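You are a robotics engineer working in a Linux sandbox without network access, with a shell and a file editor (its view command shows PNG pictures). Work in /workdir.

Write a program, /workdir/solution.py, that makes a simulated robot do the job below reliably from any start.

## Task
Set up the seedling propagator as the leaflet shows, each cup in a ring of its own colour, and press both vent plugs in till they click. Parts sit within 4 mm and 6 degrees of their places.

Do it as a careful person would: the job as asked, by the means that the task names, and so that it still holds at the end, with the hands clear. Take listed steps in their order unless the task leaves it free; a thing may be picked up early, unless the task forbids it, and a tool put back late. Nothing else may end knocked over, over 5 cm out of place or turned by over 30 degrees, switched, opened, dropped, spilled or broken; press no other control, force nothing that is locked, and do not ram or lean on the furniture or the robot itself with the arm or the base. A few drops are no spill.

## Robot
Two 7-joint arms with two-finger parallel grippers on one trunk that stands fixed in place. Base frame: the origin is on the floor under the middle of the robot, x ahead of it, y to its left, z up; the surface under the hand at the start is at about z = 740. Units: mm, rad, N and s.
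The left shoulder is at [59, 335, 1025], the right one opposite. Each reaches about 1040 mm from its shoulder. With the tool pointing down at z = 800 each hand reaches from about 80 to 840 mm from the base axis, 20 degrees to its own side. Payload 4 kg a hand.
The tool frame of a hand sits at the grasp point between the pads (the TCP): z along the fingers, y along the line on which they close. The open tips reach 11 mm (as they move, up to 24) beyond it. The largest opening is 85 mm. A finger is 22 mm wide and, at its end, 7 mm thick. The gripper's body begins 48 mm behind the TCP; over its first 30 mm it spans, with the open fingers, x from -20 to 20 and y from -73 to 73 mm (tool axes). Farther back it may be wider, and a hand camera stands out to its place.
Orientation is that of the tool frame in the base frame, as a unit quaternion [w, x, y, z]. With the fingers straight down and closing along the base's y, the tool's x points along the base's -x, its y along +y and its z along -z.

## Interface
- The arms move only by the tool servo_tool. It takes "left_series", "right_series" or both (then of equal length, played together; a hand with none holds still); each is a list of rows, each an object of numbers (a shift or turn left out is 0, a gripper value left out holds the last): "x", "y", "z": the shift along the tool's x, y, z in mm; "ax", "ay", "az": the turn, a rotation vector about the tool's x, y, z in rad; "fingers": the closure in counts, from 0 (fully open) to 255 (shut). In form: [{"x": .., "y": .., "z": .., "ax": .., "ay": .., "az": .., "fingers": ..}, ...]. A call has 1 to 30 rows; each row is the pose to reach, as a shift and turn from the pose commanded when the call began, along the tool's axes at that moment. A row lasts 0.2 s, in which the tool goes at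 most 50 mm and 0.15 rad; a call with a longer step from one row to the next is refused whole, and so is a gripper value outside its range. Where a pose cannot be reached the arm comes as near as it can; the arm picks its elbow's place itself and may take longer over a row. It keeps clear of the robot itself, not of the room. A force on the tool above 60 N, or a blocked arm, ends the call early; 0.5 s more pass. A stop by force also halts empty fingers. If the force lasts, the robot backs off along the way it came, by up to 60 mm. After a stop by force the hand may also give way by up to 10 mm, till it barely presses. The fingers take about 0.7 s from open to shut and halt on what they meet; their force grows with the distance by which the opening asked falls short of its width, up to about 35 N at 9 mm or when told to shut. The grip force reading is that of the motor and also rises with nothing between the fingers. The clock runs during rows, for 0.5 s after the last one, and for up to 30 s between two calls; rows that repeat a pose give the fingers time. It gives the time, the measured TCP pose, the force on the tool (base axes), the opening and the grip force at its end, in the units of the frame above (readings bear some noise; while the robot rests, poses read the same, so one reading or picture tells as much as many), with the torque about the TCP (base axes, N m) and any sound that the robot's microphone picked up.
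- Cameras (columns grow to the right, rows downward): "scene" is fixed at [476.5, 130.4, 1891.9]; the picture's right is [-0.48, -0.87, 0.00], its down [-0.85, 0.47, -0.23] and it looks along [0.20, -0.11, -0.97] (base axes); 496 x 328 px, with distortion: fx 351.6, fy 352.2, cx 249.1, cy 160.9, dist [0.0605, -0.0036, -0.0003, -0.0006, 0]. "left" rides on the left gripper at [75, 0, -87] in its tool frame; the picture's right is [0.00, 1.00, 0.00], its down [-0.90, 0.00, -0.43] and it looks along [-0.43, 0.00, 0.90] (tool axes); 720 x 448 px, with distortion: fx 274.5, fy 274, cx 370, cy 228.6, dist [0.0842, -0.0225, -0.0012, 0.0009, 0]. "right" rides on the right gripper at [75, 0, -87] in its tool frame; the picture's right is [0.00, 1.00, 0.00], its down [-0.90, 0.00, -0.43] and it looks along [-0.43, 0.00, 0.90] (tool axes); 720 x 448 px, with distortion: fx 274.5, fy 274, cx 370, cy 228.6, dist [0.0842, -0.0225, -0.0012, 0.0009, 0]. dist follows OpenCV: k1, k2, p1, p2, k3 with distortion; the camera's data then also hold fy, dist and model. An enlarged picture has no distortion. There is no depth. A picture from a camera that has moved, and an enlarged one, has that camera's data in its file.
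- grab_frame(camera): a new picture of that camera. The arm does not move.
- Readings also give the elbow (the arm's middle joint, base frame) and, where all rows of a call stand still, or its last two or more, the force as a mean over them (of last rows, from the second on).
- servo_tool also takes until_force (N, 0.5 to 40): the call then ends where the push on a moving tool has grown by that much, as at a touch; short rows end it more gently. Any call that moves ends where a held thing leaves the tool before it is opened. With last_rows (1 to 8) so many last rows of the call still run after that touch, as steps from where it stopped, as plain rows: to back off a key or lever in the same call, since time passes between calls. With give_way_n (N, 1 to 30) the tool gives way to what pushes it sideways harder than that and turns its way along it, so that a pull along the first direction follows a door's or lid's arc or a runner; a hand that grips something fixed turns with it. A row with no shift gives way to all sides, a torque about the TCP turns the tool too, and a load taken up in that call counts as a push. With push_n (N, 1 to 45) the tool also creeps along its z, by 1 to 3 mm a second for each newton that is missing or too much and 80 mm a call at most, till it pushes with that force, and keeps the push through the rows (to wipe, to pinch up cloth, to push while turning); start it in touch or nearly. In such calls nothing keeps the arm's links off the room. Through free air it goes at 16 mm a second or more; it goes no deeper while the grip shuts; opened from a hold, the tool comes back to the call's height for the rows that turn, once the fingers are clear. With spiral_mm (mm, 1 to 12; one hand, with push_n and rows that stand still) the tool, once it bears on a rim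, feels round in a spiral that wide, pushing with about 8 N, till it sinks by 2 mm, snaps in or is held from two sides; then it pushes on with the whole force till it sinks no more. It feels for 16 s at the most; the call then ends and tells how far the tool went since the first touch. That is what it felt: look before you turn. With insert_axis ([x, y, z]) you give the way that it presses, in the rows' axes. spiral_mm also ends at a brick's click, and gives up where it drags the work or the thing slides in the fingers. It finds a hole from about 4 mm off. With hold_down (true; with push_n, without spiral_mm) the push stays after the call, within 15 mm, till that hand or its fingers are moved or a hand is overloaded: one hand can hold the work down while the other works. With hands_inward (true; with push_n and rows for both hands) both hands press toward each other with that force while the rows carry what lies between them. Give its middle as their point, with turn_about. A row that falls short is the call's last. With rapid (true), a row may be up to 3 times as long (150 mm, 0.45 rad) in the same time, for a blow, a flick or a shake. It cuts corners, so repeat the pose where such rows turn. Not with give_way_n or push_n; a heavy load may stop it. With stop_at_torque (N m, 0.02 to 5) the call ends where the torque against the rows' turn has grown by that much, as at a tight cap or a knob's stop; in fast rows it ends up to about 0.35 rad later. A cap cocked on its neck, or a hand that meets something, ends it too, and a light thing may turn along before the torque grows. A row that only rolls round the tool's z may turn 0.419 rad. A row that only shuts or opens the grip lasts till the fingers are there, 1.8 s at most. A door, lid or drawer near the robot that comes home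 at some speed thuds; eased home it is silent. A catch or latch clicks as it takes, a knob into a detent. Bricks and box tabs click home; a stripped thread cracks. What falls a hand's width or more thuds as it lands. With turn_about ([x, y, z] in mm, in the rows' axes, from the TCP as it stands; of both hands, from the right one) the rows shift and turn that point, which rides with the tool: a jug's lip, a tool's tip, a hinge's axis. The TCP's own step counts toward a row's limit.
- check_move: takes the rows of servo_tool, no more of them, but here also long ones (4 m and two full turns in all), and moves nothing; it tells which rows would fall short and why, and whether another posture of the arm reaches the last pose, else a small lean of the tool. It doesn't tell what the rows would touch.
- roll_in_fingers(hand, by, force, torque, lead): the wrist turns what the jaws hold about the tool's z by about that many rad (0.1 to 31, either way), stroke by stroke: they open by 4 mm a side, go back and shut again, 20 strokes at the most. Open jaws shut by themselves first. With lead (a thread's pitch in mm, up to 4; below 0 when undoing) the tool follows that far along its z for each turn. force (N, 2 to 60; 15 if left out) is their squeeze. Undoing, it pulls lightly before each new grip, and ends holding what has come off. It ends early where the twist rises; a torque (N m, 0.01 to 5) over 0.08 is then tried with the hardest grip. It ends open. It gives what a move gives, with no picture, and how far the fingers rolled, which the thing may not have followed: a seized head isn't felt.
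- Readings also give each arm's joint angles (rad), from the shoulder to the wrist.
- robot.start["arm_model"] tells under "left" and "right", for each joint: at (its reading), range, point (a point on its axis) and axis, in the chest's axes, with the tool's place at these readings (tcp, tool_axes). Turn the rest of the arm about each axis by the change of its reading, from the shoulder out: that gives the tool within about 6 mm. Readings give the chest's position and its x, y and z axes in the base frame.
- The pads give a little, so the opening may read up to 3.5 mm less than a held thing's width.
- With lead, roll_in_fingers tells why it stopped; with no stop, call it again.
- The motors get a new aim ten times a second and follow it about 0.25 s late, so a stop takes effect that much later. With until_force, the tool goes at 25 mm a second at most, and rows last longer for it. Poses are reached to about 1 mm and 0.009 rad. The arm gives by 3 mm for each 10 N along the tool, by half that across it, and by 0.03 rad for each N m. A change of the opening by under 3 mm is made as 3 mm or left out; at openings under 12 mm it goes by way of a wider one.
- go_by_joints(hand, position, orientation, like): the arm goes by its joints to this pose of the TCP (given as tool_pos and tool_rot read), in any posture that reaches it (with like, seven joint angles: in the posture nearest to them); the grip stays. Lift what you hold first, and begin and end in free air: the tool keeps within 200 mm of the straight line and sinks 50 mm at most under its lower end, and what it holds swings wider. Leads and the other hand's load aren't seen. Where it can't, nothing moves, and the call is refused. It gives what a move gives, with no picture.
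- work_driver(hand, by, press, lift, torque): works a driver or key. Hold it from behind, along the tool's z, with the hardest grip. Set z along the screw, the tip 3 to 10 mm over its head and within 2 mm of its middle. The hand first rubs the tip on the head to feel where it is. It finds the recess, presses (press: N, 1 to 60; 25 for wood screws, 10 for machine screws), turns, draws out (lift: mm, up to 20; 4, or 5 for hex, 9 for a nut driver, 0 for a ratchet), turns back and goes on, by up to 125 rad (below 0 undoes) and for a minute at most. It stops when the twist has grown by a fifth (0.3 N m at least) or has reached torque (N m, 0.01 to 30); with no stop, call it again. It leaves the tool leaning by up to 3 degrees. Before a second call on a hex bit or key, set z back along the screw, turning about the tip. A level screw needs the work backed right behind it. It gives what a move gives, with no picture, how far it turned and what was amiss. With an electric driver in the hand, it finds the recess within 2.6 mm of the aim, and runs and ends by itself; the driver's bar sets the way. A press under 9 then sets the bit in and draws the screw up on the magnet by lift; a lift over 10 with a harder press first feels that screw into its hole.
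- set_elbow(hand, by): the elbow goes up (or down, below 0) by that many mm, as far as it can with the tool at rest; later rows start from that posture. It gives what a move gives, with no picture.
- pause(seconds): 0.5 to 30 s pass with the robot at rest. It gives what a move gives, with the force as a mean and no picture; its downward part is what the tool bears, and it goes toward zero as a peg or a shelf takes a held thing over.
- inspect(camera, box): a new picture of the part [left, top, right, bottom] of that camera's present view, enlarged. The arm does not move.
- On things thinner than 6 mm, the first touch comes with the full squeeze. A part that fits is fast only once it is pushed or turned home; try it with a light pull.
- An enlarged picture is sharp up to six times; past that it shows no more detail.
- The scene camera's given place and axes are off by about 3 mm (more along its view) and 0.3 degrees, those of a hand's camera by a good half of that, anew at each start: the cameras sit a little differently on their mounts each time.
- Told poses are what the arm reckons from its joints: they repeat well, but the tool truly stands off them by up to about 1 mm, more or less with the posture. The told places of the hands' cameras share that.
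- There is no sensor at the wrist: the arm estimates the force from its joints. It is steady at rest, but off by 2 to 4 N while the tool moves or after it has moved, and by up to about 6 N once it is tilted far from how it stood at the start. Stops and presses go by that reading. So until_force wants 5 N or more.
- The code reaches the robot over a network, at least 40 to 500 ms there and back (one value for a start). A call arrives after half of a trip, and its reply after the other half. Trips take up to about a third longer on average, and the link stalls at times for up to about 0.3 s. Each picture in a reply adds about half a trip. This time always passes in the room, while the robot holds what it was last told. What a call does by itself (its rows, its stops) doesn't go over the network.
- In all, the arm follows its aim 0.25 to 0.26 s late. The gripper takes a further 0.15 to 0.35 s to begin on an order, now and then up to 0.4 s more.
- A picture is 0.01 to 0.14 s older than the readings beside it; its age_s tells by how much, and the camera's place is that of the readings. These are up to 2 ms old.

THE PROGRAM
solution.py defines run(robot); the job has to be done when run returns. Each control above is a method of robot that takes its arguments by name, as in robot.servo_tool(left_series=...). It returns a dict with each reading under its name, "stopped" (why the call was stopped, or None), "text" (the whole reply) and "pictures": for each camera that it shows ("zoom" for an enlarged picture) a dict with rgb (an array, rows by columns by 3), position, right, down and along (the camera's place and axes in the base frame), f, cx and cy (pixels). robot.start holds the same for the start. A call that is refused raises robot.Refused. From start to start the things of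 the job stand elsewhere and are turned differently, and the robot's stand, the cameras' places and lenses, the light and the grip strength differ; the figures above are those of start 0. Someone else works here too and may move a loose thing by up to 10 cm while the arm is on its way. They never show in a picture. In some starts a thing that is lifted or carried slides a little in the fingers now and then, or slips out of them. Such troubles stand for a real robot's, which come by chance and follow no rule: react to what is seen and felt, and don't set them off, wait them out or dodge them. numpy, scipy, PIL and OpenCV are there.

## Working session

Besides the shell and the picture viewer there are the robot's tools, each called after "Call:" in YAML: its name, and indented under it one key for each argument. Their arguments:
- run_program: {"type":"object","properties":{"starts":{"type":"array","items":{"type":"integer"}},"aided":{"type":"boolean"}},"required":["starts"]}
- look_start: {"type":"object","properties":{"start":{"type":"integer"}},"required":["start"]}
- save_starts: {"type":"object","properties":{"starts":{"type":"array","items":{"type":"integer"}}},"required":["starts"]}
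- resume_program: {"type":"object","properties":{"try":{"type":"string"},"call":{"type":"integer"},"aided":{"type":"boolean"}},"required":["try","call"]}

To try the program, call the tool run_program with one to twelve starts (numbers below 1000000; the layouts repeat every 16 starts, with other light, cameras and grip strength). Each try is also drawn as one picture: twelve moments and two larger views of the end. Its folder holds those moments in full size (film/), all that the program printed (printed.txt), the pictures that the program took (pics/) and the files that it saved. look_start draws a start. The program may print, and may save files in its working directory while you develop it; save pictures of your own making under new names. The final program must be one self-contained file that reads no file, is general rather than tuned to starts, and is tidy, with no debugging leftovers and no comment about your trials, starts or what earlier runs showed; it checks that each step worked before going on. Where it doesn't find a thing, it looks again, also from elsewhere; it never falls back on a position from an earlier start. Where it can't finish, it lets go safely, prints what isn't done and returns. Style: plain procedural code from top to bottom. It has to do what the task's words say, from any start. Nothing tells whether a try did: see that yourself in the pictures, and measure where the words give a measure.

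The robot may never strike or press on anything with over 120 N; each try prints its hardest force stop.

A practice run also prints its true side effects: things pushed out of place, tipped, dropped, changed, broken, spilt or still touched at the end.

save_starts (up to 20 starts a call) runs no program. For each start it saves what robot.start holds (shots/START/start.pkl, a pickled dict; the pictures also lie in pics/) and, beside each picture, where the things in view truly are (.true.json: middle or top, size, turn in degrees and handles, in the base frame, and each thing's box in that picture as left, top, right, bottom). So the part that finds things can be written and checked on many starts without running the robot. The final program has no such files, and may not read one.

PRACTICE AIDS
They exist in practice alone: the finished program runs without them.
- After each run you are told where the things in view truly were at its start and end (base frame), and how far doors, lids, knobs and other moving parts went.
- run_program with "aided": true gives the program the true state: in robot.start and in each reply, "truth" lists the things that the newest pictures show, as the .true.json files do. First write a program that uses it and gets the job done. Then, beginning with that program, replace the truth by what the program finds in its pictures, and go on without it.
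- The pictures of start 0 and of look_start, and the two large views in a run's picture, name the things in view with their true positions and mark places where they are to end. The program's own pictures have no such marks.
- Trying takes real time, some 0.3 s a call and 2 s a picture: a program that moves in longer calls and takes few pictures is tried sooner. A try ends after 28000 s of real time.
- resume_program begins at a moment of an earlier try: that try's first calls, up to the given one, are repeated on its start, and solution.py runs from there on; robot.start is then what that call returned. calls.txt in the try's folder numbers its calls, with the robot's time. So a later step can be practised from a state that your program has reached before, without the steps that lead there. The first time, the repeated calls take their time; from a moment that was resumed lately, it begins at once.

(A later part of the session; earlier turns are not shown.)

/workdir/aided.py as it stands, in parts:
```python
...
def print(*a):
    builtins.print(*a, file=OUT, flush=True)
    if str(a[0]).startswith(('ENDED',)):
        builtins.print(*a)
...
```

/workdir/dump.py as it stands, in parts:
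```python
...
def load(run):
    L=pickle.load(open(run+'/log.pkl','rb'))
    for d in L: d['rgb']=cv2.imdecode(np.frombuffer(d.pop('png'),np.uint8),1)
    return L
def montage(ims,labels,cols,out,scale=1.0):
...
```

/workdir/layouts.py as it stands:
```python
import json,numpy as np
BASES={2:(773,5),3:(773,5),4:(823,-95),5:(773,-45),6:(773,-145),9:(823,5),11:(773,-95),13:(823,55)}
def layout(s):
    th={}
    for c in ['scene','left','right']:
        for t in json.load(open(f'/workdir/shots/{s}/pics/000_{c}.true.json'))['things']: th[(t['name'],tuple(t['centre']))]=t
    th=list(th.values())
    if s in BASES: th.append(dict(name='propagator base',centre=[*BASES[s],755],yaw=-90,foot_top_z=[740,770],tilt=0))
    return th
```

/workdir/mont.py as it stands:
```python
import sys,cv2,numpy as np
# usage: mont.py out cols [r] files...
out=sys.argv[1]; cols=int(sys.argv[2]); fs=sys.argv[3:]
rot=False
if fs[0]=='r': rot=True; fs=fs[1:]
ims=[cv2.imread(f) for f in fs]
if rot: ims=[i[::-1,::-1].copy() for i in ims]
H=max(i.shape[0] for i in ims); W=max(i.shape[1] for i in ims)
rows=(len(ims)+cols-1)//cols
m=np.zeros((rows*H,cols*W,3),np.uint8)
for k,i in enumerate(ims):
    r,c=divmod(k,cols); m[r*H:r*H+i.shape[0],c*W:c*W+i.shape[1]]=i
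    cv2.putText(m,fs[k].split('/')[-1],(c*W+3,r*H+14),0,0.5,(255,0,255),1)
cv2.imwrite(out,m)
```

View /workdir/runs/010_start6/film.png

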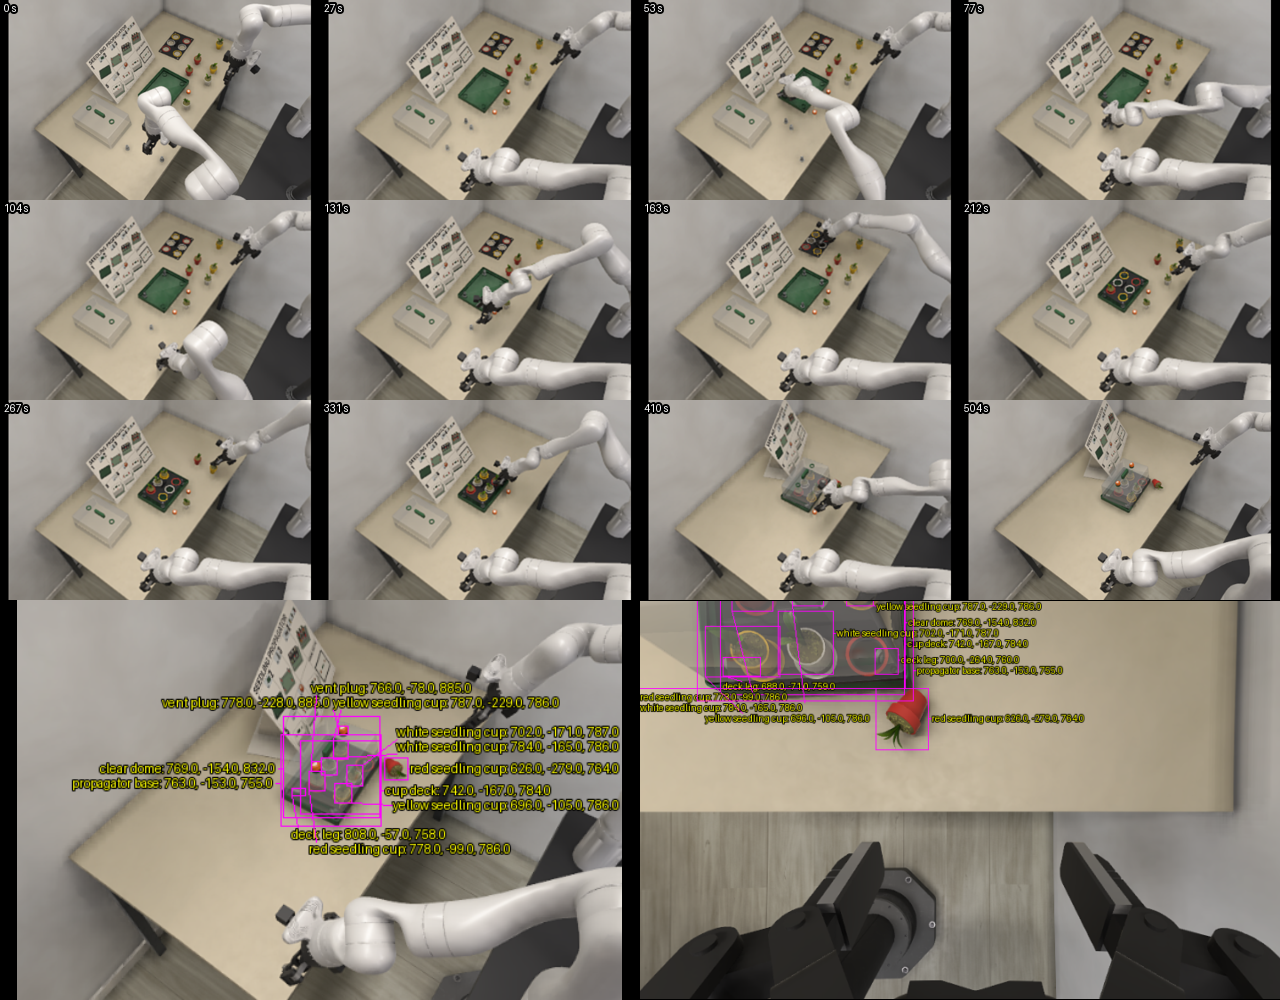

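```bash
cd /workdir; rm -rf runs/010_start7/pics; sed -n 199,213p runs/010_start6/log.txt | cut -c1-200; python3 dump.py 010_start6 | tr -d "()'" | cut -c1-1500; python3 - <<'E'
from dump import load
L=load('runs/010_start6')
for i,d in enumerate(L):
    for t in d['truth'] or []:
        if 'leaflet' in t['name']: print(i,d['tag'],t['centre'],t['yaw'],t['tilt'],t.get('size'))
E
```

```text
dome [ 908.  230. -178.    0.] relay (np.float64(9.649479341327217), 'left', 45, 180, (np.float64(856.0), np.float64(185.0), np.float64(120.0), np.float64(0.0)))
  349 travel z1000 r err[-0.1, -1.2, -0.1] F[-1.7, -1.8, 3.4] w85.2 g0 q6 0.59  
  352 travel z1004 l err[0.3, -0.3, -0.0] F[0.3, 0.0, 0.1] w85.2 g0 q6 0.41  
  354 go l err[0.5, 0.0, 0.1] F[0.9, 2.1, 2.1] w31.9 g0 q6 0.34  
  356 down l err[-0.2, 0.3, -0.2] F[0.3, 0.9, 1.1] w31.9 g0 q6 0.28  
  358 fingers l err[-0.1, -0.2, 0.4] F[0.5, 0.9, 0.3] w13.9 g58 q6 0.28  
  359 lift l err[-0.4, -0.2, 0.2] F[-0.8, 1.0, -2.2] w13.9 g58 q6 0.32  
  362 travel z894 l err[-0.1, -0.3, 0.2] F[1.3, 1.1, 0.4] w13.9 g58 q6 0.94  
  in hand off [ 0.1  0.3 -0.2] tilt 0 yaw 0.0
  364 go l err[-0.1, -0.3, 0.3] F[1.2, 1.5, 0.3] w13.9 g58 q6 0.94  
  367 set l err[0.2, -0.6, 5.2] F[0.8, 1.6, 2.0] w13.9 g58 q6 0.90 stopped in row 9 (left hand): the force on the tool changed by as much as was asked; the commanded pose now lies on the row's line, a
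  short of seat by 0.2
  368 fingers l err[0.0, 0.1, 0.0] F[0.9, 1.5, 1.5] w24.0 g0 q6 0.90  
  370 go l err[-0.5, 0.8, 0.2] F[1.2, 1.6, 1.4] w24.0 g0 q6 0.99  
  372 go l err[-0.1, 0.6, -0.1] F[1.5, 2.2, 1.0] w85.2 g0 q6 1.10  
[0, survey, 1, survey, 2, survey, 3, survey, 4, survey, 5, survey, 6, look leg, 7, at leg, 8, over leg, 9, after leg, 10, look leg, 11, at leg, 12, over leg, 13, after leg, 14, look leg, 15, at leg, 16, over leg, 17, after leg, 18, look leg, 19, at leg, 20, over leg, 21, after leg, 22, look deck, 23, at deck, 24, over deck, 25, near deck, 26, after deck, 27, look cup, 28, at cup, 29, over cup, 30, after cup, 31, look cup, 32, at cup, 33, over cup, 34, after cup, 35, look cup, 36, at cup, 37, over cup, 38, after cup, 39, look cup, 40, at cup, 41, over cup, 42, after cup, 43, look cup, 44, at cup, 45, over cup, 46, after cup, 47, look cup, 48, at cup, 49, over cup, 50, after cup, 51, look dome, 52, at dome, 53, over dome, 54, near dome, 55, after dome, 56, look dome, 57, at dome, 58, over dome, 59, near dome, 60, after dome, 61, look plug, 62, at plug, 63, over plug, 64, after plug, 65, pressed plug, 66, look plug, 67, at plug, 68, over plug, 69, after plug, 70, pressed plug]
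8 over leg [1047.0, -115.0, 873.0] -85.0 0 [420.0, 193.0, 265.0]
9 after leg [1047.0, -115.0, 873.0] -85.0 0 [420.0, 193.0, 265.0]
10 look leg [1047.0, -115.0, 873.0] -85.0 0 [420.0, 193.0, 265.0]
11 at leg [1047.0, -115.0, 873.0] -85.0 0 [420.0, 193.0, 265.0]
12 over leg [1047.0, -115.0, 873.0] -85.0 0 [420.0, 193.0, 265.0]
13 after leg [1047.0, -115.0, 873.0] -85.0 0 [420.0, 193.0, 265.0]
16 over leg [1047.0, -115.0, 873.0] -85.0 0 [420.0, 193.0, 265.0]
17 after leg [1047.0, -115.0, 873.0] -85.0 0 [420.0, 193.0, 265.0]
18 look leg [1047.0, -115.0, 873.0] -85.0 0 [420.0, 193.0, 265.0]
19 at leg [1047.0, -115.0, 873.0] -85.0 0 [420.0, 193.0, 265.0]
20 over leg [1047.0, -115.0, 873.0] -85.0 0 [420.0, 193.0, 265.0]
21 after leg [1047.0, -115.0, 873.0] -85.0 0 [420.0, 193.0, 265.0]
22 look deck [1047.0, -115.0, 873.0] -85.0 0 [420.0, 193.0, 265.0]
23 at deck [1047.0, -115.0, 873.0] -85.0 0 [420.0, 193.0, 265.0]
24 over deck [1047.0, -115.0, 873.0] -85.0 0 [420.0, 193.0, 265.0]
25 near deck [1047.0, -115.0, 873.0] -85.0 0 [420.0, 193.0, 265.0]
26 after deck [1047.0, -115.0, 873.0] -85.0 0 [420.0, 193.0, 265.0]
27 look cup [1047.0, -115.0, 873.0] -85.0 0 [420.0, 193.0, 265.0]
28 at cup [1047.0, -115.0, 873.0] -85.0 0 [420.0, 193.0, 265.0]
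29 over cup [1047.0, -115.0, 873.0] -85.0 0 [420.0, 193.0, 265.0]
30 after cup [1047.0, -115.0, 873.0] -85.0 0 [420.0, 193.0, 265.0]
33 over cup [1047.0, -115.0, 873.0] -85.0 0 [420.0, 193.0, 265.0]
34 after cup [1047.0, -115.0, 873.0] -85.0 0 [420.0, 193.0, 265.0]
37 over cup [1047.0, -115.0, 873.0] -85.0 0 [420.0, 193.0, 265.0]
38 after cup [1047.0, -115.0, 873.0] -85.0 0 [420.0, 193.0, 265.0]
41 over cup [1047.0, -115.0, 873.0] -85.0 0 [420.0, 193.0, 265.0]
42 after cup [1047.0, -115.0, 873.0] -85.0 0 [420.0, 193.0, 265.0]
44 at cup [1047.0, -115.0, 873.0] -85.0 0 [420.0, 193.0, 265.0]
45 over cup [1047.0, -115.0, 873.0] -85.0 0 [420.0, 193.0, 265.0]
46 after cup [1047.0, -115.0, 873.0] -85.0 0 [420.0, 193.0, 265.0]
49 over cup [1047.0, -115.0, 873.0] -85.0 0 [420.0, 193.0, 265.0]
50 after cup [1047.0, -115.0, 873.0] -85.0 0 [420.0, 193.0, 265.0]
51 look dome [1047.0, -115.0, 873.0] -85.0 0 [420.0, 193.0, 265.0]
52 at dome [1047.0, -115.0, 873.0] -85.0 0 [420.0, 193.0, 265.0]
53 over dome [1000.0, -152.0, 873.0] -72.0 0 [420.0, 193.0, 265.0]
54 near dome [1000.0, -152.0, 873.0] -72.0 0 [420.0, 193.0, 265.0]
56 look dome [1000.0, -152.0, 873.0] -72.0 0 [420.0, 193.0, 265.0]
57 at dome [1000.0, -152.0, 873.0] -72.0 0 [420.0, 193.0, 265.0]
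58 over dome [1030.0, -321.0, 873.0] -67.0 0 [420.0, 193.0, 265.0]
59 near dome [1030.0, -321.0, 873.0] -67.0 0 [420.0, 193.0, 265.0]
60 after dome [1030.0, -321.0, 873.0] -67.0 0 [420.0, 193.0, 265.0]
63 over plug [1030.0, -321.0, 873.0] -67.0 0 [420.0, 193.0, 265.0]
64 after plug [1030.0, -321.0, 873.0] -67.0 0 [420.0, 193.0, 265.0]
65 pressed plug [1030.0, -321.0, 873.0] -67.0 0 [420.0, 193.0, 265.0]
66 look plug [1030.0, -321.0, 873.0] -67.0 0 [420.0, 193.0, 265.0]
67 at plug [1030.0, -321.0, 873.0] -67.0 0 [420.0, 193.0, 265.0]
68 over plug [1030.0, -321.0, 873.0] -67.0 0 [420.0, 193.0, 265.0]
69 after plug [1030.0, -321.0, 873.0] -67.0 0 [420.0, 193.0, 265.0]
70 pressed plug [1030.0, -321.0, 873.0] -67.0 0 [420.0, 193.0, 265.0]
```

```bash
cd /workdir; python3 - <<'E'
from layouts import layout
for s in range(16):
    th=layout(s)
    g=lambda n:[(t['centre'][:2],t['yaw']) for t in th if n in t['name']][:1]
    print(s,'base',g('base'),'leaf',g('leaflet'),'dome',g('dome'),'deck',g('cup deck'), len(th))
E
python3 mont.py pics/m1.png 4 $(for s in $(seq 0 15); do echo shots/$s/pics/000_scene.png; done)
```

```text
0 base [([773.0, -45.0], -90.0)] leaf [] dome [([763.0, 273.0], -96.0)] deck [([803.0, -324.0], -87.0)] 15
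1 base [([773.0, -45.0], -90.0)] leaf [] dome [([798.0, 289.0], -97.0)] deck [([879.0, -361.0], 77.0)] 15
2 base [([773, 5], -90)] leaf [] dome [([764.0, 322.0], -91.0)] deck [([913.0, -286.0], -113.0)] 15
3 base [([773, 5], -90)] leaf [] dome [([790.0, 328.0], -87.0)] deck [([871.0, -390.0], 46.0)] 15
4 base [([823, -95], -90)] leaf [] dome [([804.0, 270.0], -68.0)] deck [([849.0, -394.0], 89.0)] 15
5 base [([773, -45], -90)] leaf [] dome [([939.0, 301.0], -172.0)] deck [([812.0, -338.0], -86.0)] 15
6 base [([773, -145], -90)] leaf [] dome [([908.0, 230.0], -178.0)] deck [([917.0, -500.0], -85.0)] 14
7 base [([823.0, -95.0], -90.0)] leaf [] dome [([867.0, 274.0], 15.0)] deck [([908.0, -483.0], -163.0)] 15
8 base [([773.0, -95.0], -90.0)] leaf [] dome [([888.0, 288.0], -155.0)] deck [([824.0, -368.0], -90.0)] 15
9 base [([823, 5], -90)] leaf [] dome [([835.0, 325.0], 75.0)] deck [([872.0, -285.0], -102.0)] 15
10 base [([773.0, 55.0], -90.0)] leaf [] dome [([841.0, 433.0], -151.0)] deck [([732.0, -217.0], -79.0)] 15
11 base [([773, -95], -90)] leaf [] dome [([841.0, 276.0], -114.0)] deck [([876.0, -469.0], 92.0)] 15
12 base [([773.0, -145.0], -90.0)] leaf [] dome [([805.0, 226.0], -95.0)] deck [([813.0, -420.0], -90.0)] 15
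13 base [([823, 55], -90)] leaf [] dome [([1026.0, 402.0], -174.0)] deck [([881.0, -226.0], -85.0)] 15
14 base [([773.0, -95.0], -90.0)] leaf [] dome [([786.0, 221.0], 166.0)] deck [([854.0, -460.0], -125.0)] 15
15 base [([773.0, -45.0], -90.0)] leaf [] dome [([817.0, 305.0], -90.0)] deck [([829.0, -325.0], -88.0)] 15
```

View /workdir/pics/m1.png

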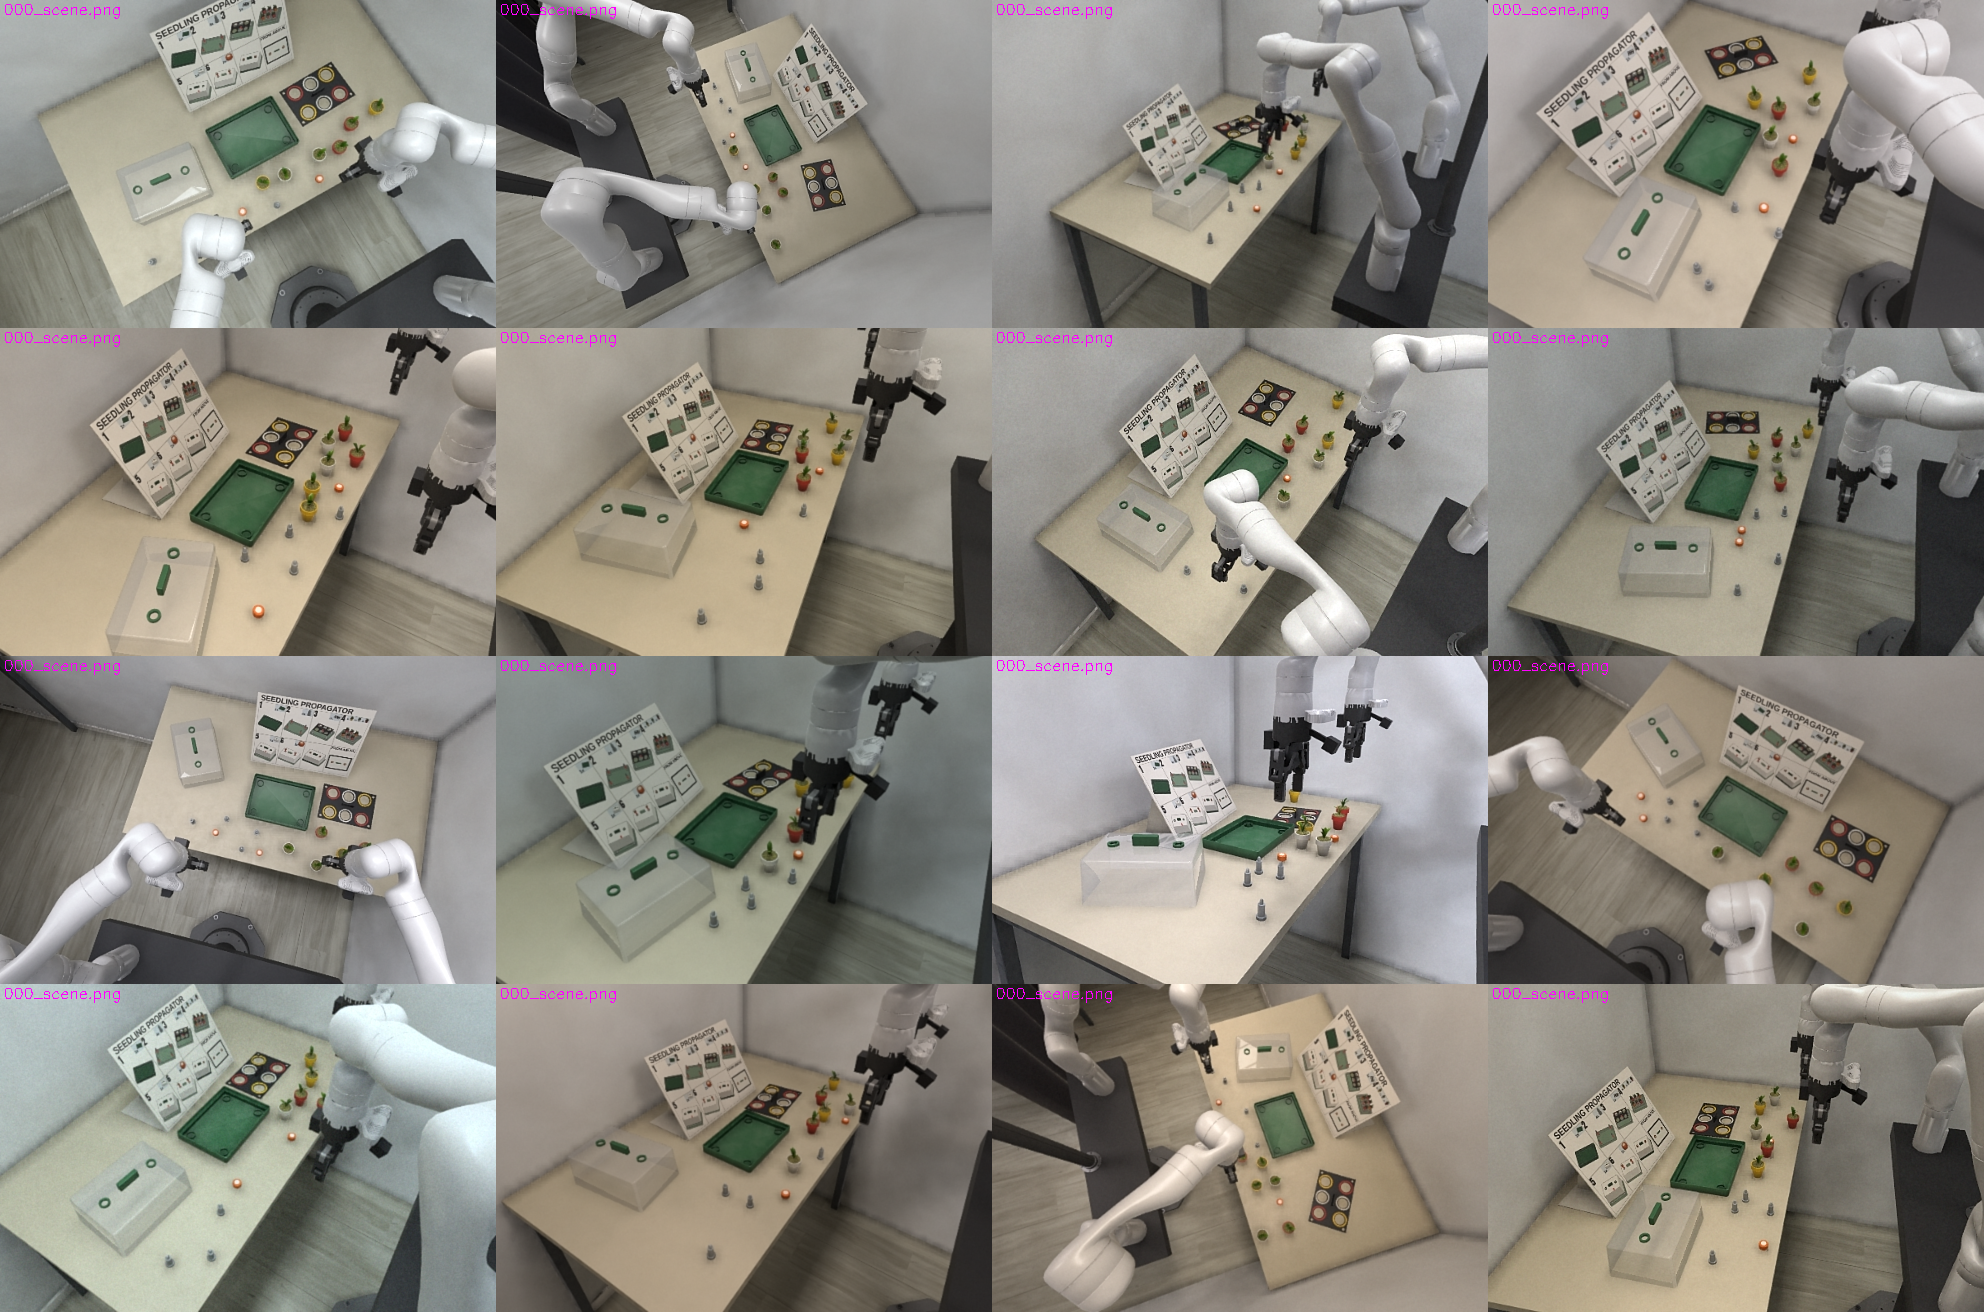

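```bash
cd /workdir; python3 - <<'E'
from dump import *
L=load('runs/010_start6')
montage([d['rgb'] for d in L[:6]],[str(i) for i in range(6)],2,'pics/m0.png')
L=load('runs/010_start13')
montage([d['rgb'] for d in L[:6]],[str(i) for i in range(6)],2,'pics/m1.png')
E
grep -n -E "MOVED|SLID|RESULT|LOST|OFF|press|touch" runs/010_start3/log.txt | cut -c1-170 | tail -52
```

```text
28:  RESULT leg [ 0.5 -1.   0. ] 0
48:  RESULT leg [-0.5  2.   0. ] 0
64:  RESULT leg [-0.5 -2.   0. ] 0
80:  RESULT leg [-1.5 -1.   0. ] 0
99:  RESULT deck [0. 1. 0. 0.] 0
116:  RESULT cup [-1.  2.  0.] 0
135:  RESULT cup [-1. -2.  0.] 0
152:  RESULT cup [-1. -1.  0.] 0
170:  RESULT cup [-1.  2.  0.] 0
187:  RESULT cup [ 0. -1.  0.] 0
201:OFF cup [ 1.3 -2.   1. ] 0
208:  RESULT cup [0. 0. 0.] 0
224:  RESULT dome [ 0. -1.  0.  0.] 0
242:  488 touch l err[-0.0, -0.8, 8.4] F[-0.3, 1.2, 2.0] w0.0 g24 q6 0.43 stopped in row 5 (left hand): the force on the tool changed by as much as was asked; the command
243:  touch at [-0.01090737 -0.75824356  0.35343374]
244:  press [-0.2 -0.6  0.2] [ 1.5 -0.4  4.2] None None
245:  press [-0.4 -0.5  0.1] [ 0.5 -1.   7.1] None None
246:  press [-0.6 -0.2 -0.1] [-0.1 -2.  10.5] None None
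247:  press [-0.6 -0.3 -0.3] [-0.1 -1.4 13.9] None None
248:  press [-0.8 -0.5 -0.5] [ 0.2 -1.8 17.8] None None
249:  press [-1.  -0.4 -1.6] [ 0.3 -0.8 19.1] snap None
252:  RESULT plug [-6.   2.  -1.5] 0
256:MOVED leg [836. -96. 744.] [832. -98. 744.] 0 508.5
257:MOVED leg [836. 102. 744.] [832. 100. 744.] 0 508.5
258:MOVED leg [710. 102. 744.] [706. 101. 744.] 0 508.5
259:MOVED leg [710. -96. 744.] [706. -97. 744.] 0 508.5
260:MOVED deck [773.   2.  90.  38.] [769.   1.  90.  38.] 508.5
261:MOVED cup [815.   1. 749.] [811.  -1. 749.] 0 508.5
262:MOVED cup [814. -63. 749.] [805. -50. 757.] 42 508.5
263:MOVED cup [731.  69. 749.] [728.  65. 749.] 0 508.5
264:MOVED cup [731. -63. 749.] [727. -65. 749.] 0 508.5
265:MOVED dome [773.   2. -90.  18.] [767.   4. -90.  18.] 508.5
266:MOVED plug [773.   77.  865.5] [767.  79. 864.] 0 508.5
283:  539 touch r err[-0.3, 1.0, 8.8] F[0.9, 1.9, 1.8] w0.0 g24 q6 0.46 stopped in row 5 (right hand): the force on the tool changed by as much as was asked; the commande
284:  touch at [-0.31916571  0.98092239  0.75343374]
285:  press [-0.8  0.7  0.6] [ 0.9 -0.4  4.6] None None
286:  press [-1.   0.6  0.4] [ 0.9 -0.3  8.1] None None
287:  press [-1.1  0.5  0.3] [ 1.2 -0.2 11.5] None None
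288:  press [-1.1  0.8 -0.3] [ 0.8 -0.4 14.7] None None
289:  press [-1.   0.9 -0.9] [ 0.6 -0.1 16.4] snap None
292:  RESULT plug [ 3.   0.  -1.5] 0
```

View /workdir/pics/m0.png

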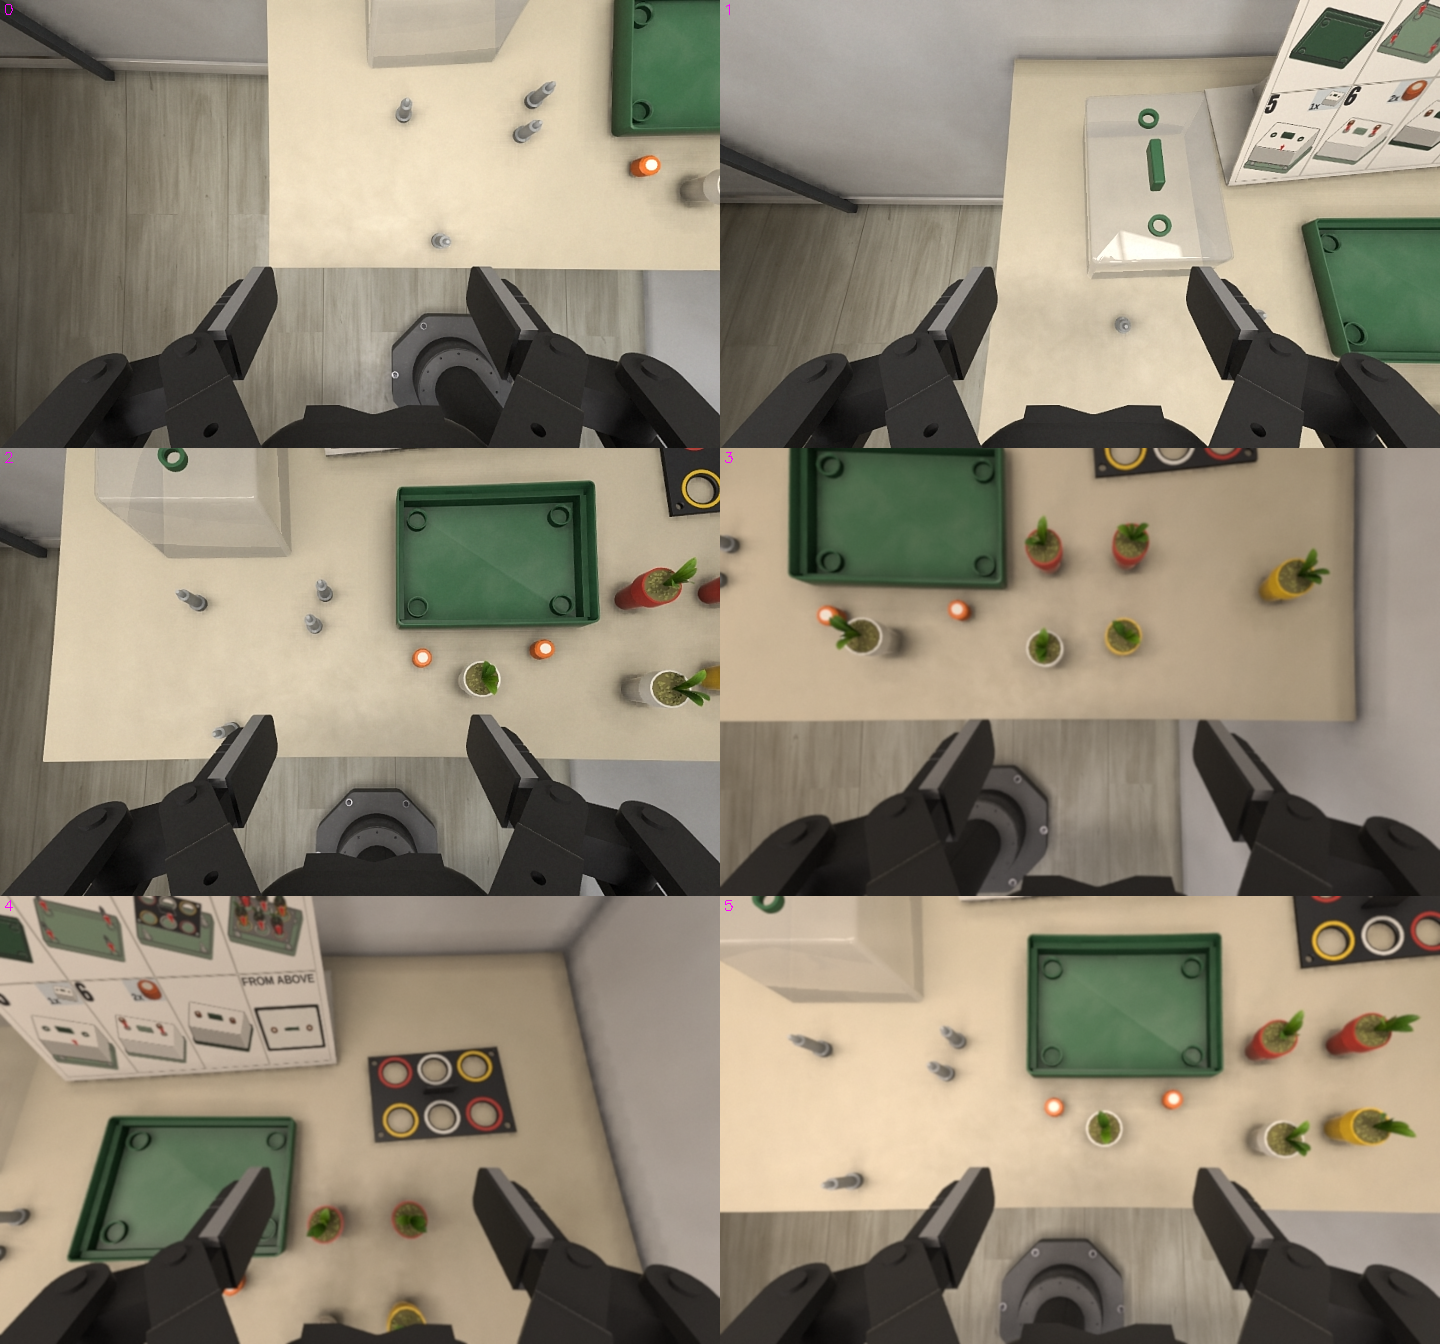

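View /workdir/pics/m1.png

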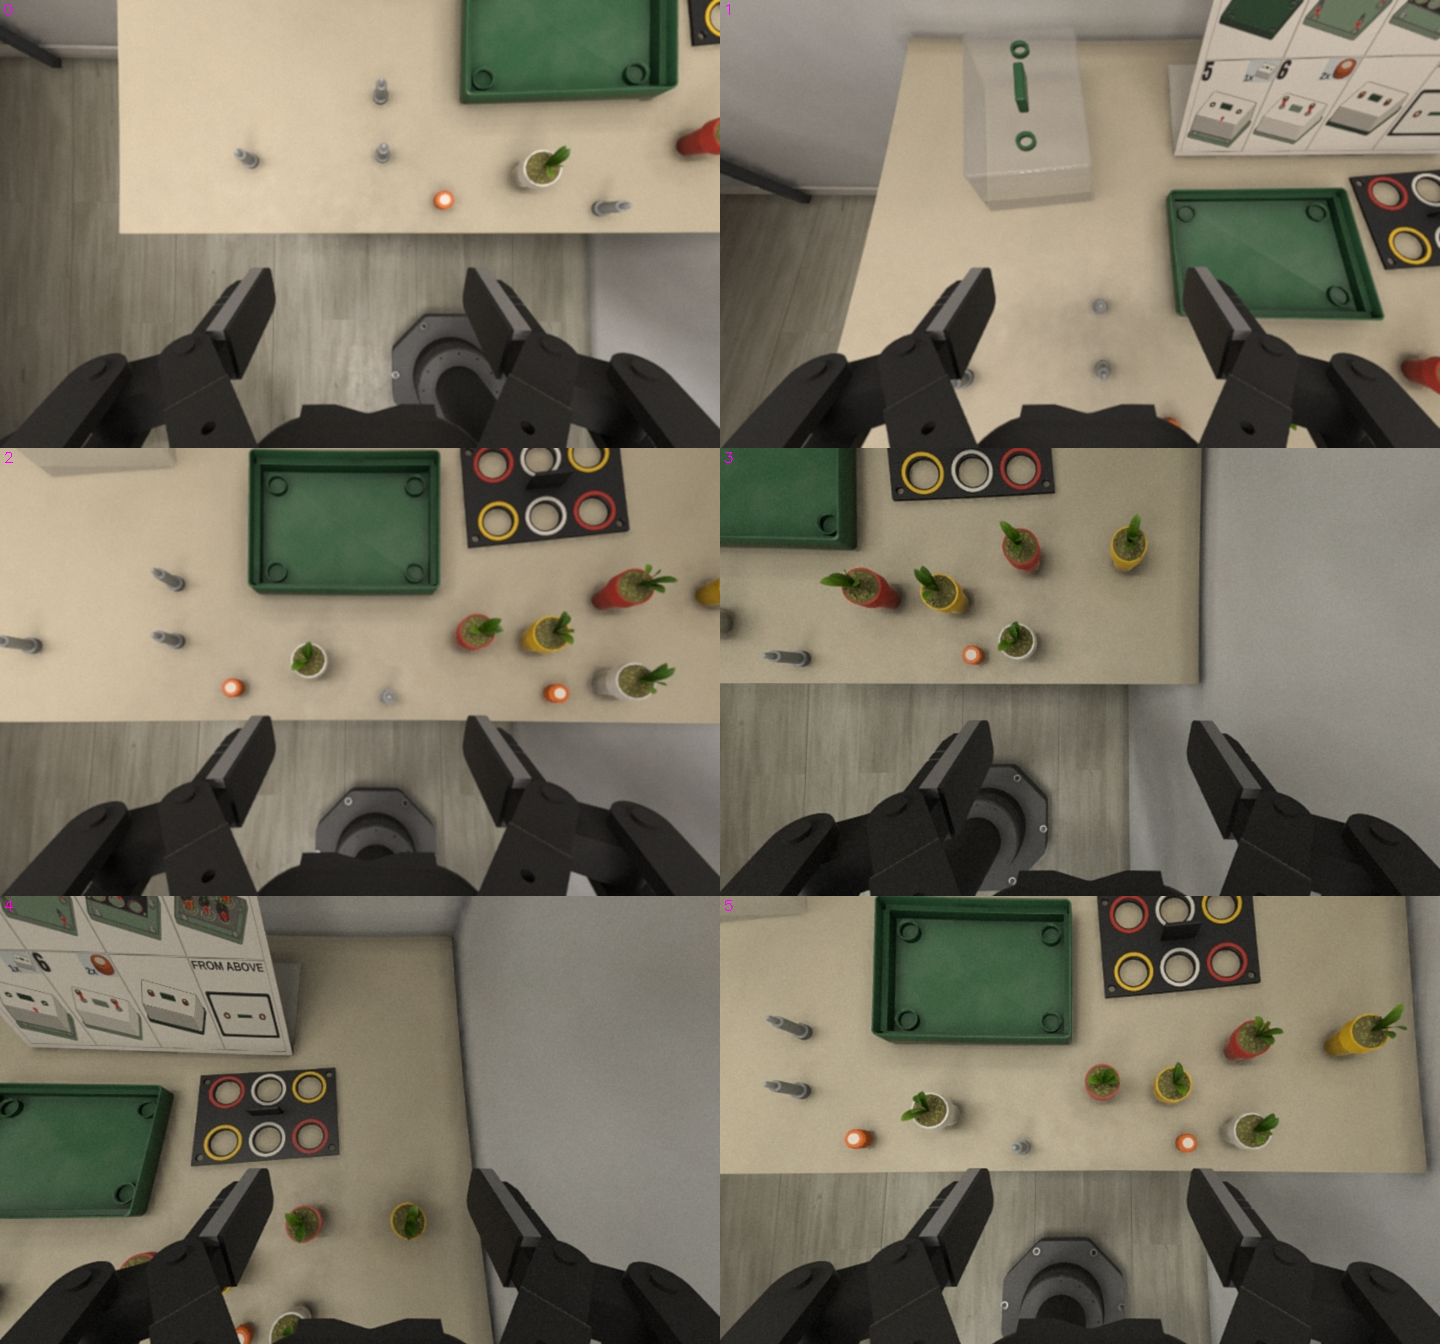

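```bash
cd /workdir; sed -n 209,268p runs/010_start3/log.txt | cut -c1-130 | grep -v MOVED; python3 - <<'E'
from dump import *
L=load('runs/010_start3')
for i,d in enumerate(L):
    if i>=50:
        print(i,d['tag'],[(t['name'].split()[0][:3]+t['name'].split()[-1][:3],[int(v) for v in t['centre']],t['tilt']) for t in d['truth'] if t['name'].split()[-1] in('dome','base') or t['tilt']>2])
E
python3 dump.py 010_start3 54:66
```

```text
dome [790. 328. -87.   0.] final (np.float64(1.6010706004591517), 'left', 40, 90, (np.float64(773.0), np.float64(3.0), np.float64(
  427 travel z1000 l err[-1.1, -0.2, 0.5] F[-0.8, -0.5, 0.0] w85.0 g0 q6 0.33  
  429 go l err[-0.2, 0.2, 0.1] F[-2.1, 0.5, 0.8] w80.3 g0 q6 0.19  
  432 down l err[-0.9, 0.2, -0.4] F[-0.3, -1.4, 1.3] w80.3 g0 q6 0.12  
  434 fingers l err[-1.0, 0.9, 0.2] F[-1.1, -0.2, 1.4] w60.1 g34 q6 0.12  
  436  settle l err[-1.1, 0.4, -0.0] F[0.0, 1.4, -1.8] w60.1 g34 q6 0.12  
  437 lift l err[-0.8, 0.4, -0.2] F[-0.9, 0.3, -4.5] w60.1 g34 q6 0.17  
  441 travel z978 l err[0.1, 0.0, -0.4] F[-0.3, 0.9, -1.7] w60.1 g34 q6 0.67  
  in hand off [-0.1 -1.  -0.6] tilt 0 yaw 0.0
  444 go l err[-0.4, 0.1, -0.2] F[0.6, -1.1, 0.4] w60.1 g34 q6 0.51  
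  448 set l err[0.1, -0.4, 4.8] F[0.0, 0.6, -0.4] w60.1 g34 q6 0.47 stopped in row 9 (left hand): the force on the tool changed by
  short of seat by -0.2
  450 fingers l err[-0.4, 0.4, 0.1] F[0.2, 0.1, 1.1] w72.5 g0 q6 0.46  
  451 go l err[-0.3, 0.1, -0.3] F[-1.7, -0.6, -2.0] w72.5 g0 q6 0.58  
  453 go l err[-0.4, 0.1, 0.4] F[0.6, 0.3, -2.8] w85.0 g0 q6 0.64  
  RESULT dome [ 0. -1.  0.  0.] 0
plug None [565. 122. 740.] -> [773.   77.  865.5] plan 1.2 left 35 -23 -20
  459 travel z1008 l err[-0.6, 1.0, 1.1] F[0.1, 0.1, 1.6] w85.0 g0 q6 -0.08  
  460  settle l err[-0.5, 1.0, 1.4] F[0.0, 0.2, 1.6] w85.0 g0 q6 -0.08  
  463 go l err[-0.6, -0.9, 0.0] F[-0.1, -0.6, -1.1] w45.2 g0 q6 -0.32  
  465 down l err[-0.6, -0.7, -0.1] F[0.1, 0.0, 0.5] w45.2 g0 q6 -0.37  
  467 fingers l err[-0.4, -0.8, 0.3] F[0.2, 0.0, 0.5] w25.7 g34 q6 -0.37  
  469 lift l err[-0.0, -0.7, 0.4] F[-0.2, 0.8, -0.5] w25.7 g33 q6 -0.26  
  472 travel z948 l err[0.4, 0.1, -1.0] F[-0.5, 0.5, 0.3] w25.7 g34 q6 0.44  
  in hand off [-0.8 -1.7 -0.5] tilt 1
  475 go l err[0.2, -0.5, -1.2] F[-0.7, -0.7, 2.9] w25.7 g34 q6 0.44  
  476  settle l err[0.0, -0.4, -1.1] F[-0.6, -0.7, 3.0] w25.7 g34 q6 0.44  
  478 set l err[0.3, -0.0, 7.3] F[1.9, -0.2, 0.3] w25.7 g34 q6 0.42 stopped in row 5 (left hand): the force on the tool changed by
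  short of seat by 1.3
  480 fingers l err[0.1, 0.1, 0.2] F[1.0, -0.1, 0.1] w33.5 g0 q6 0.41  
  481 go l err[-0.5, 0.1, 0.6] F[-1.1, 0.3, -0.3] w33.5 g0 q6 0.58  
  483 go l err[-0.2, -0.6, 0.3] F[0.4, -1.4, -0.1] w85.0 g0 q6 0.60  
  486 go l err[-0.3, -0.8, 0.6] F[-0.3, 0.3, 1.3] w0.0 g24 q6 0.45  
  488 touch l err[-0.0, -0.8, 8.4] F[-0.3, 1.2, 2.0] w0.0 g24 q6 0.43 stopped in row 5 (left hand): the force on the tool changed 
  touch at [-0.01090737 -0.75824356  0.35343374]
  press [-0.2 -0.6  0.2] [ 1.5 -0.4  4.2] None None
  press [-0.4 -0.5  0.1] [ 0.5 -1.   7.1] None None
  press [-0.6 -0.2 -0.1] [-0.1 -2.  10.5] None None
  press [-0.6 -0.3 -0.3] [-0.1 -1.4 13.9] None None
  press [-0.8 -0.5 -0.5] [ 0.2 -1.8 17.8] None None
  press [-1.  -0.4 -1.6] [ 0.3 -0.8 19.1] snap None
  498 go l err[0.2, 0.2, -0.6] F[0.8, 0.9, 0.4] w0.0 g24 q6 0.46  
  500 go l err[0.1, 0.7, 0.3] F[0.6, 0.5, -0.4] w85.0 g0 q6 0.60  
  RESULT plug [-6.   2.  -1.5] 0
plug None [ 576. -125.  740.] -> [773.  -73.  865.5] plan 1.2 right 35 22 20
  505 travel z1000 l err[0.7, 0.6, -0.5] F[-0.5, 1.3, -1.0] w85.0 g0 q6 0.60  
  508 travel z1000 r err[-0.5, 0.2, -0.2] F[-0.4, 1.1, 0.3] w85.0 g0 q6 -0.07  
  511 go r err[-1.0, -0.2, -0.5] F[-2.1, 3.3, 0.4] w45.2 g0 q6 -0.31  
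  512 down r err[-0.8, 0.2, -0.5] F[-2.3, 2.3, -1.0] w45.2 g0 q6 -0.36  
50 after cup [('cledom', [790, 328, 805], 0), ('probas', [773, 3, 755], 0)]
51 look dome [('cledom', [790, 328, 805], 0), ('probas', [773, 3, 755], 0)]
52 at dome [('cledom', [790, 328, 805], 0), ('probas', [773, 3, 755], 0)]
53 over dome [('cledom', [773, 2, 913], 0), ('probas', [773, 3, 755], 0)]
54 near dome [('cledom', [773, 2, 843], 0), ('probas', [773, 3, 755], 0)]
55 after dome [('cledom', [773, 2, 823], 0), ('probas', [772, 3, 755], 0)]
56 look plug [('cledom', [773, 2, 823], 0), ('probas', [772, 3, 755], 0)]
57 at plug [('cledom', [773, 2, 823], 0), ('probas', [772, 3, 755], 0)]
58 over plug [('cledom', [773, 2, 823], 0), ('probas', [772, 3, 755], 0)]
59 after plug [('yelcup', [805, -50, 806], 42), ('yelcup', [727, 65, 793], 5), ('cledom', [768, 3, 823], 0), ('probas', [769, 2, 755], 0)]
60 pressed plug [('yelcup', [805, -50, 806], 42), ('cledom', [767, 4, 823], 0), ('probas', [769, 2, 755], 0)]
61 look plug [('yelcup', [805, -50, 806], 42), ('cledom', [767, 4, 823], 0), ('probas', [769, 2, 755], 0)]
62 at plug [('yelcup', [805, -50, 806], 42), ('cledom', [767, 4, 823], 0), ('probas', [769, 2, 755], 0)]
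63 over plug [('yelcup', [805, -50, 806], 42), ('cledom', [767, 4, 823], 0), ('probas', [769, 2, 755], 0)]
64 after plug [('cledom', [770, 4, 823], 0), ('probas', [771, 5, 755], 0)]
65 pressed plug [('cledom', [770, 4, 823], 0), ('probas', [771, 5, 755], 0)]
```

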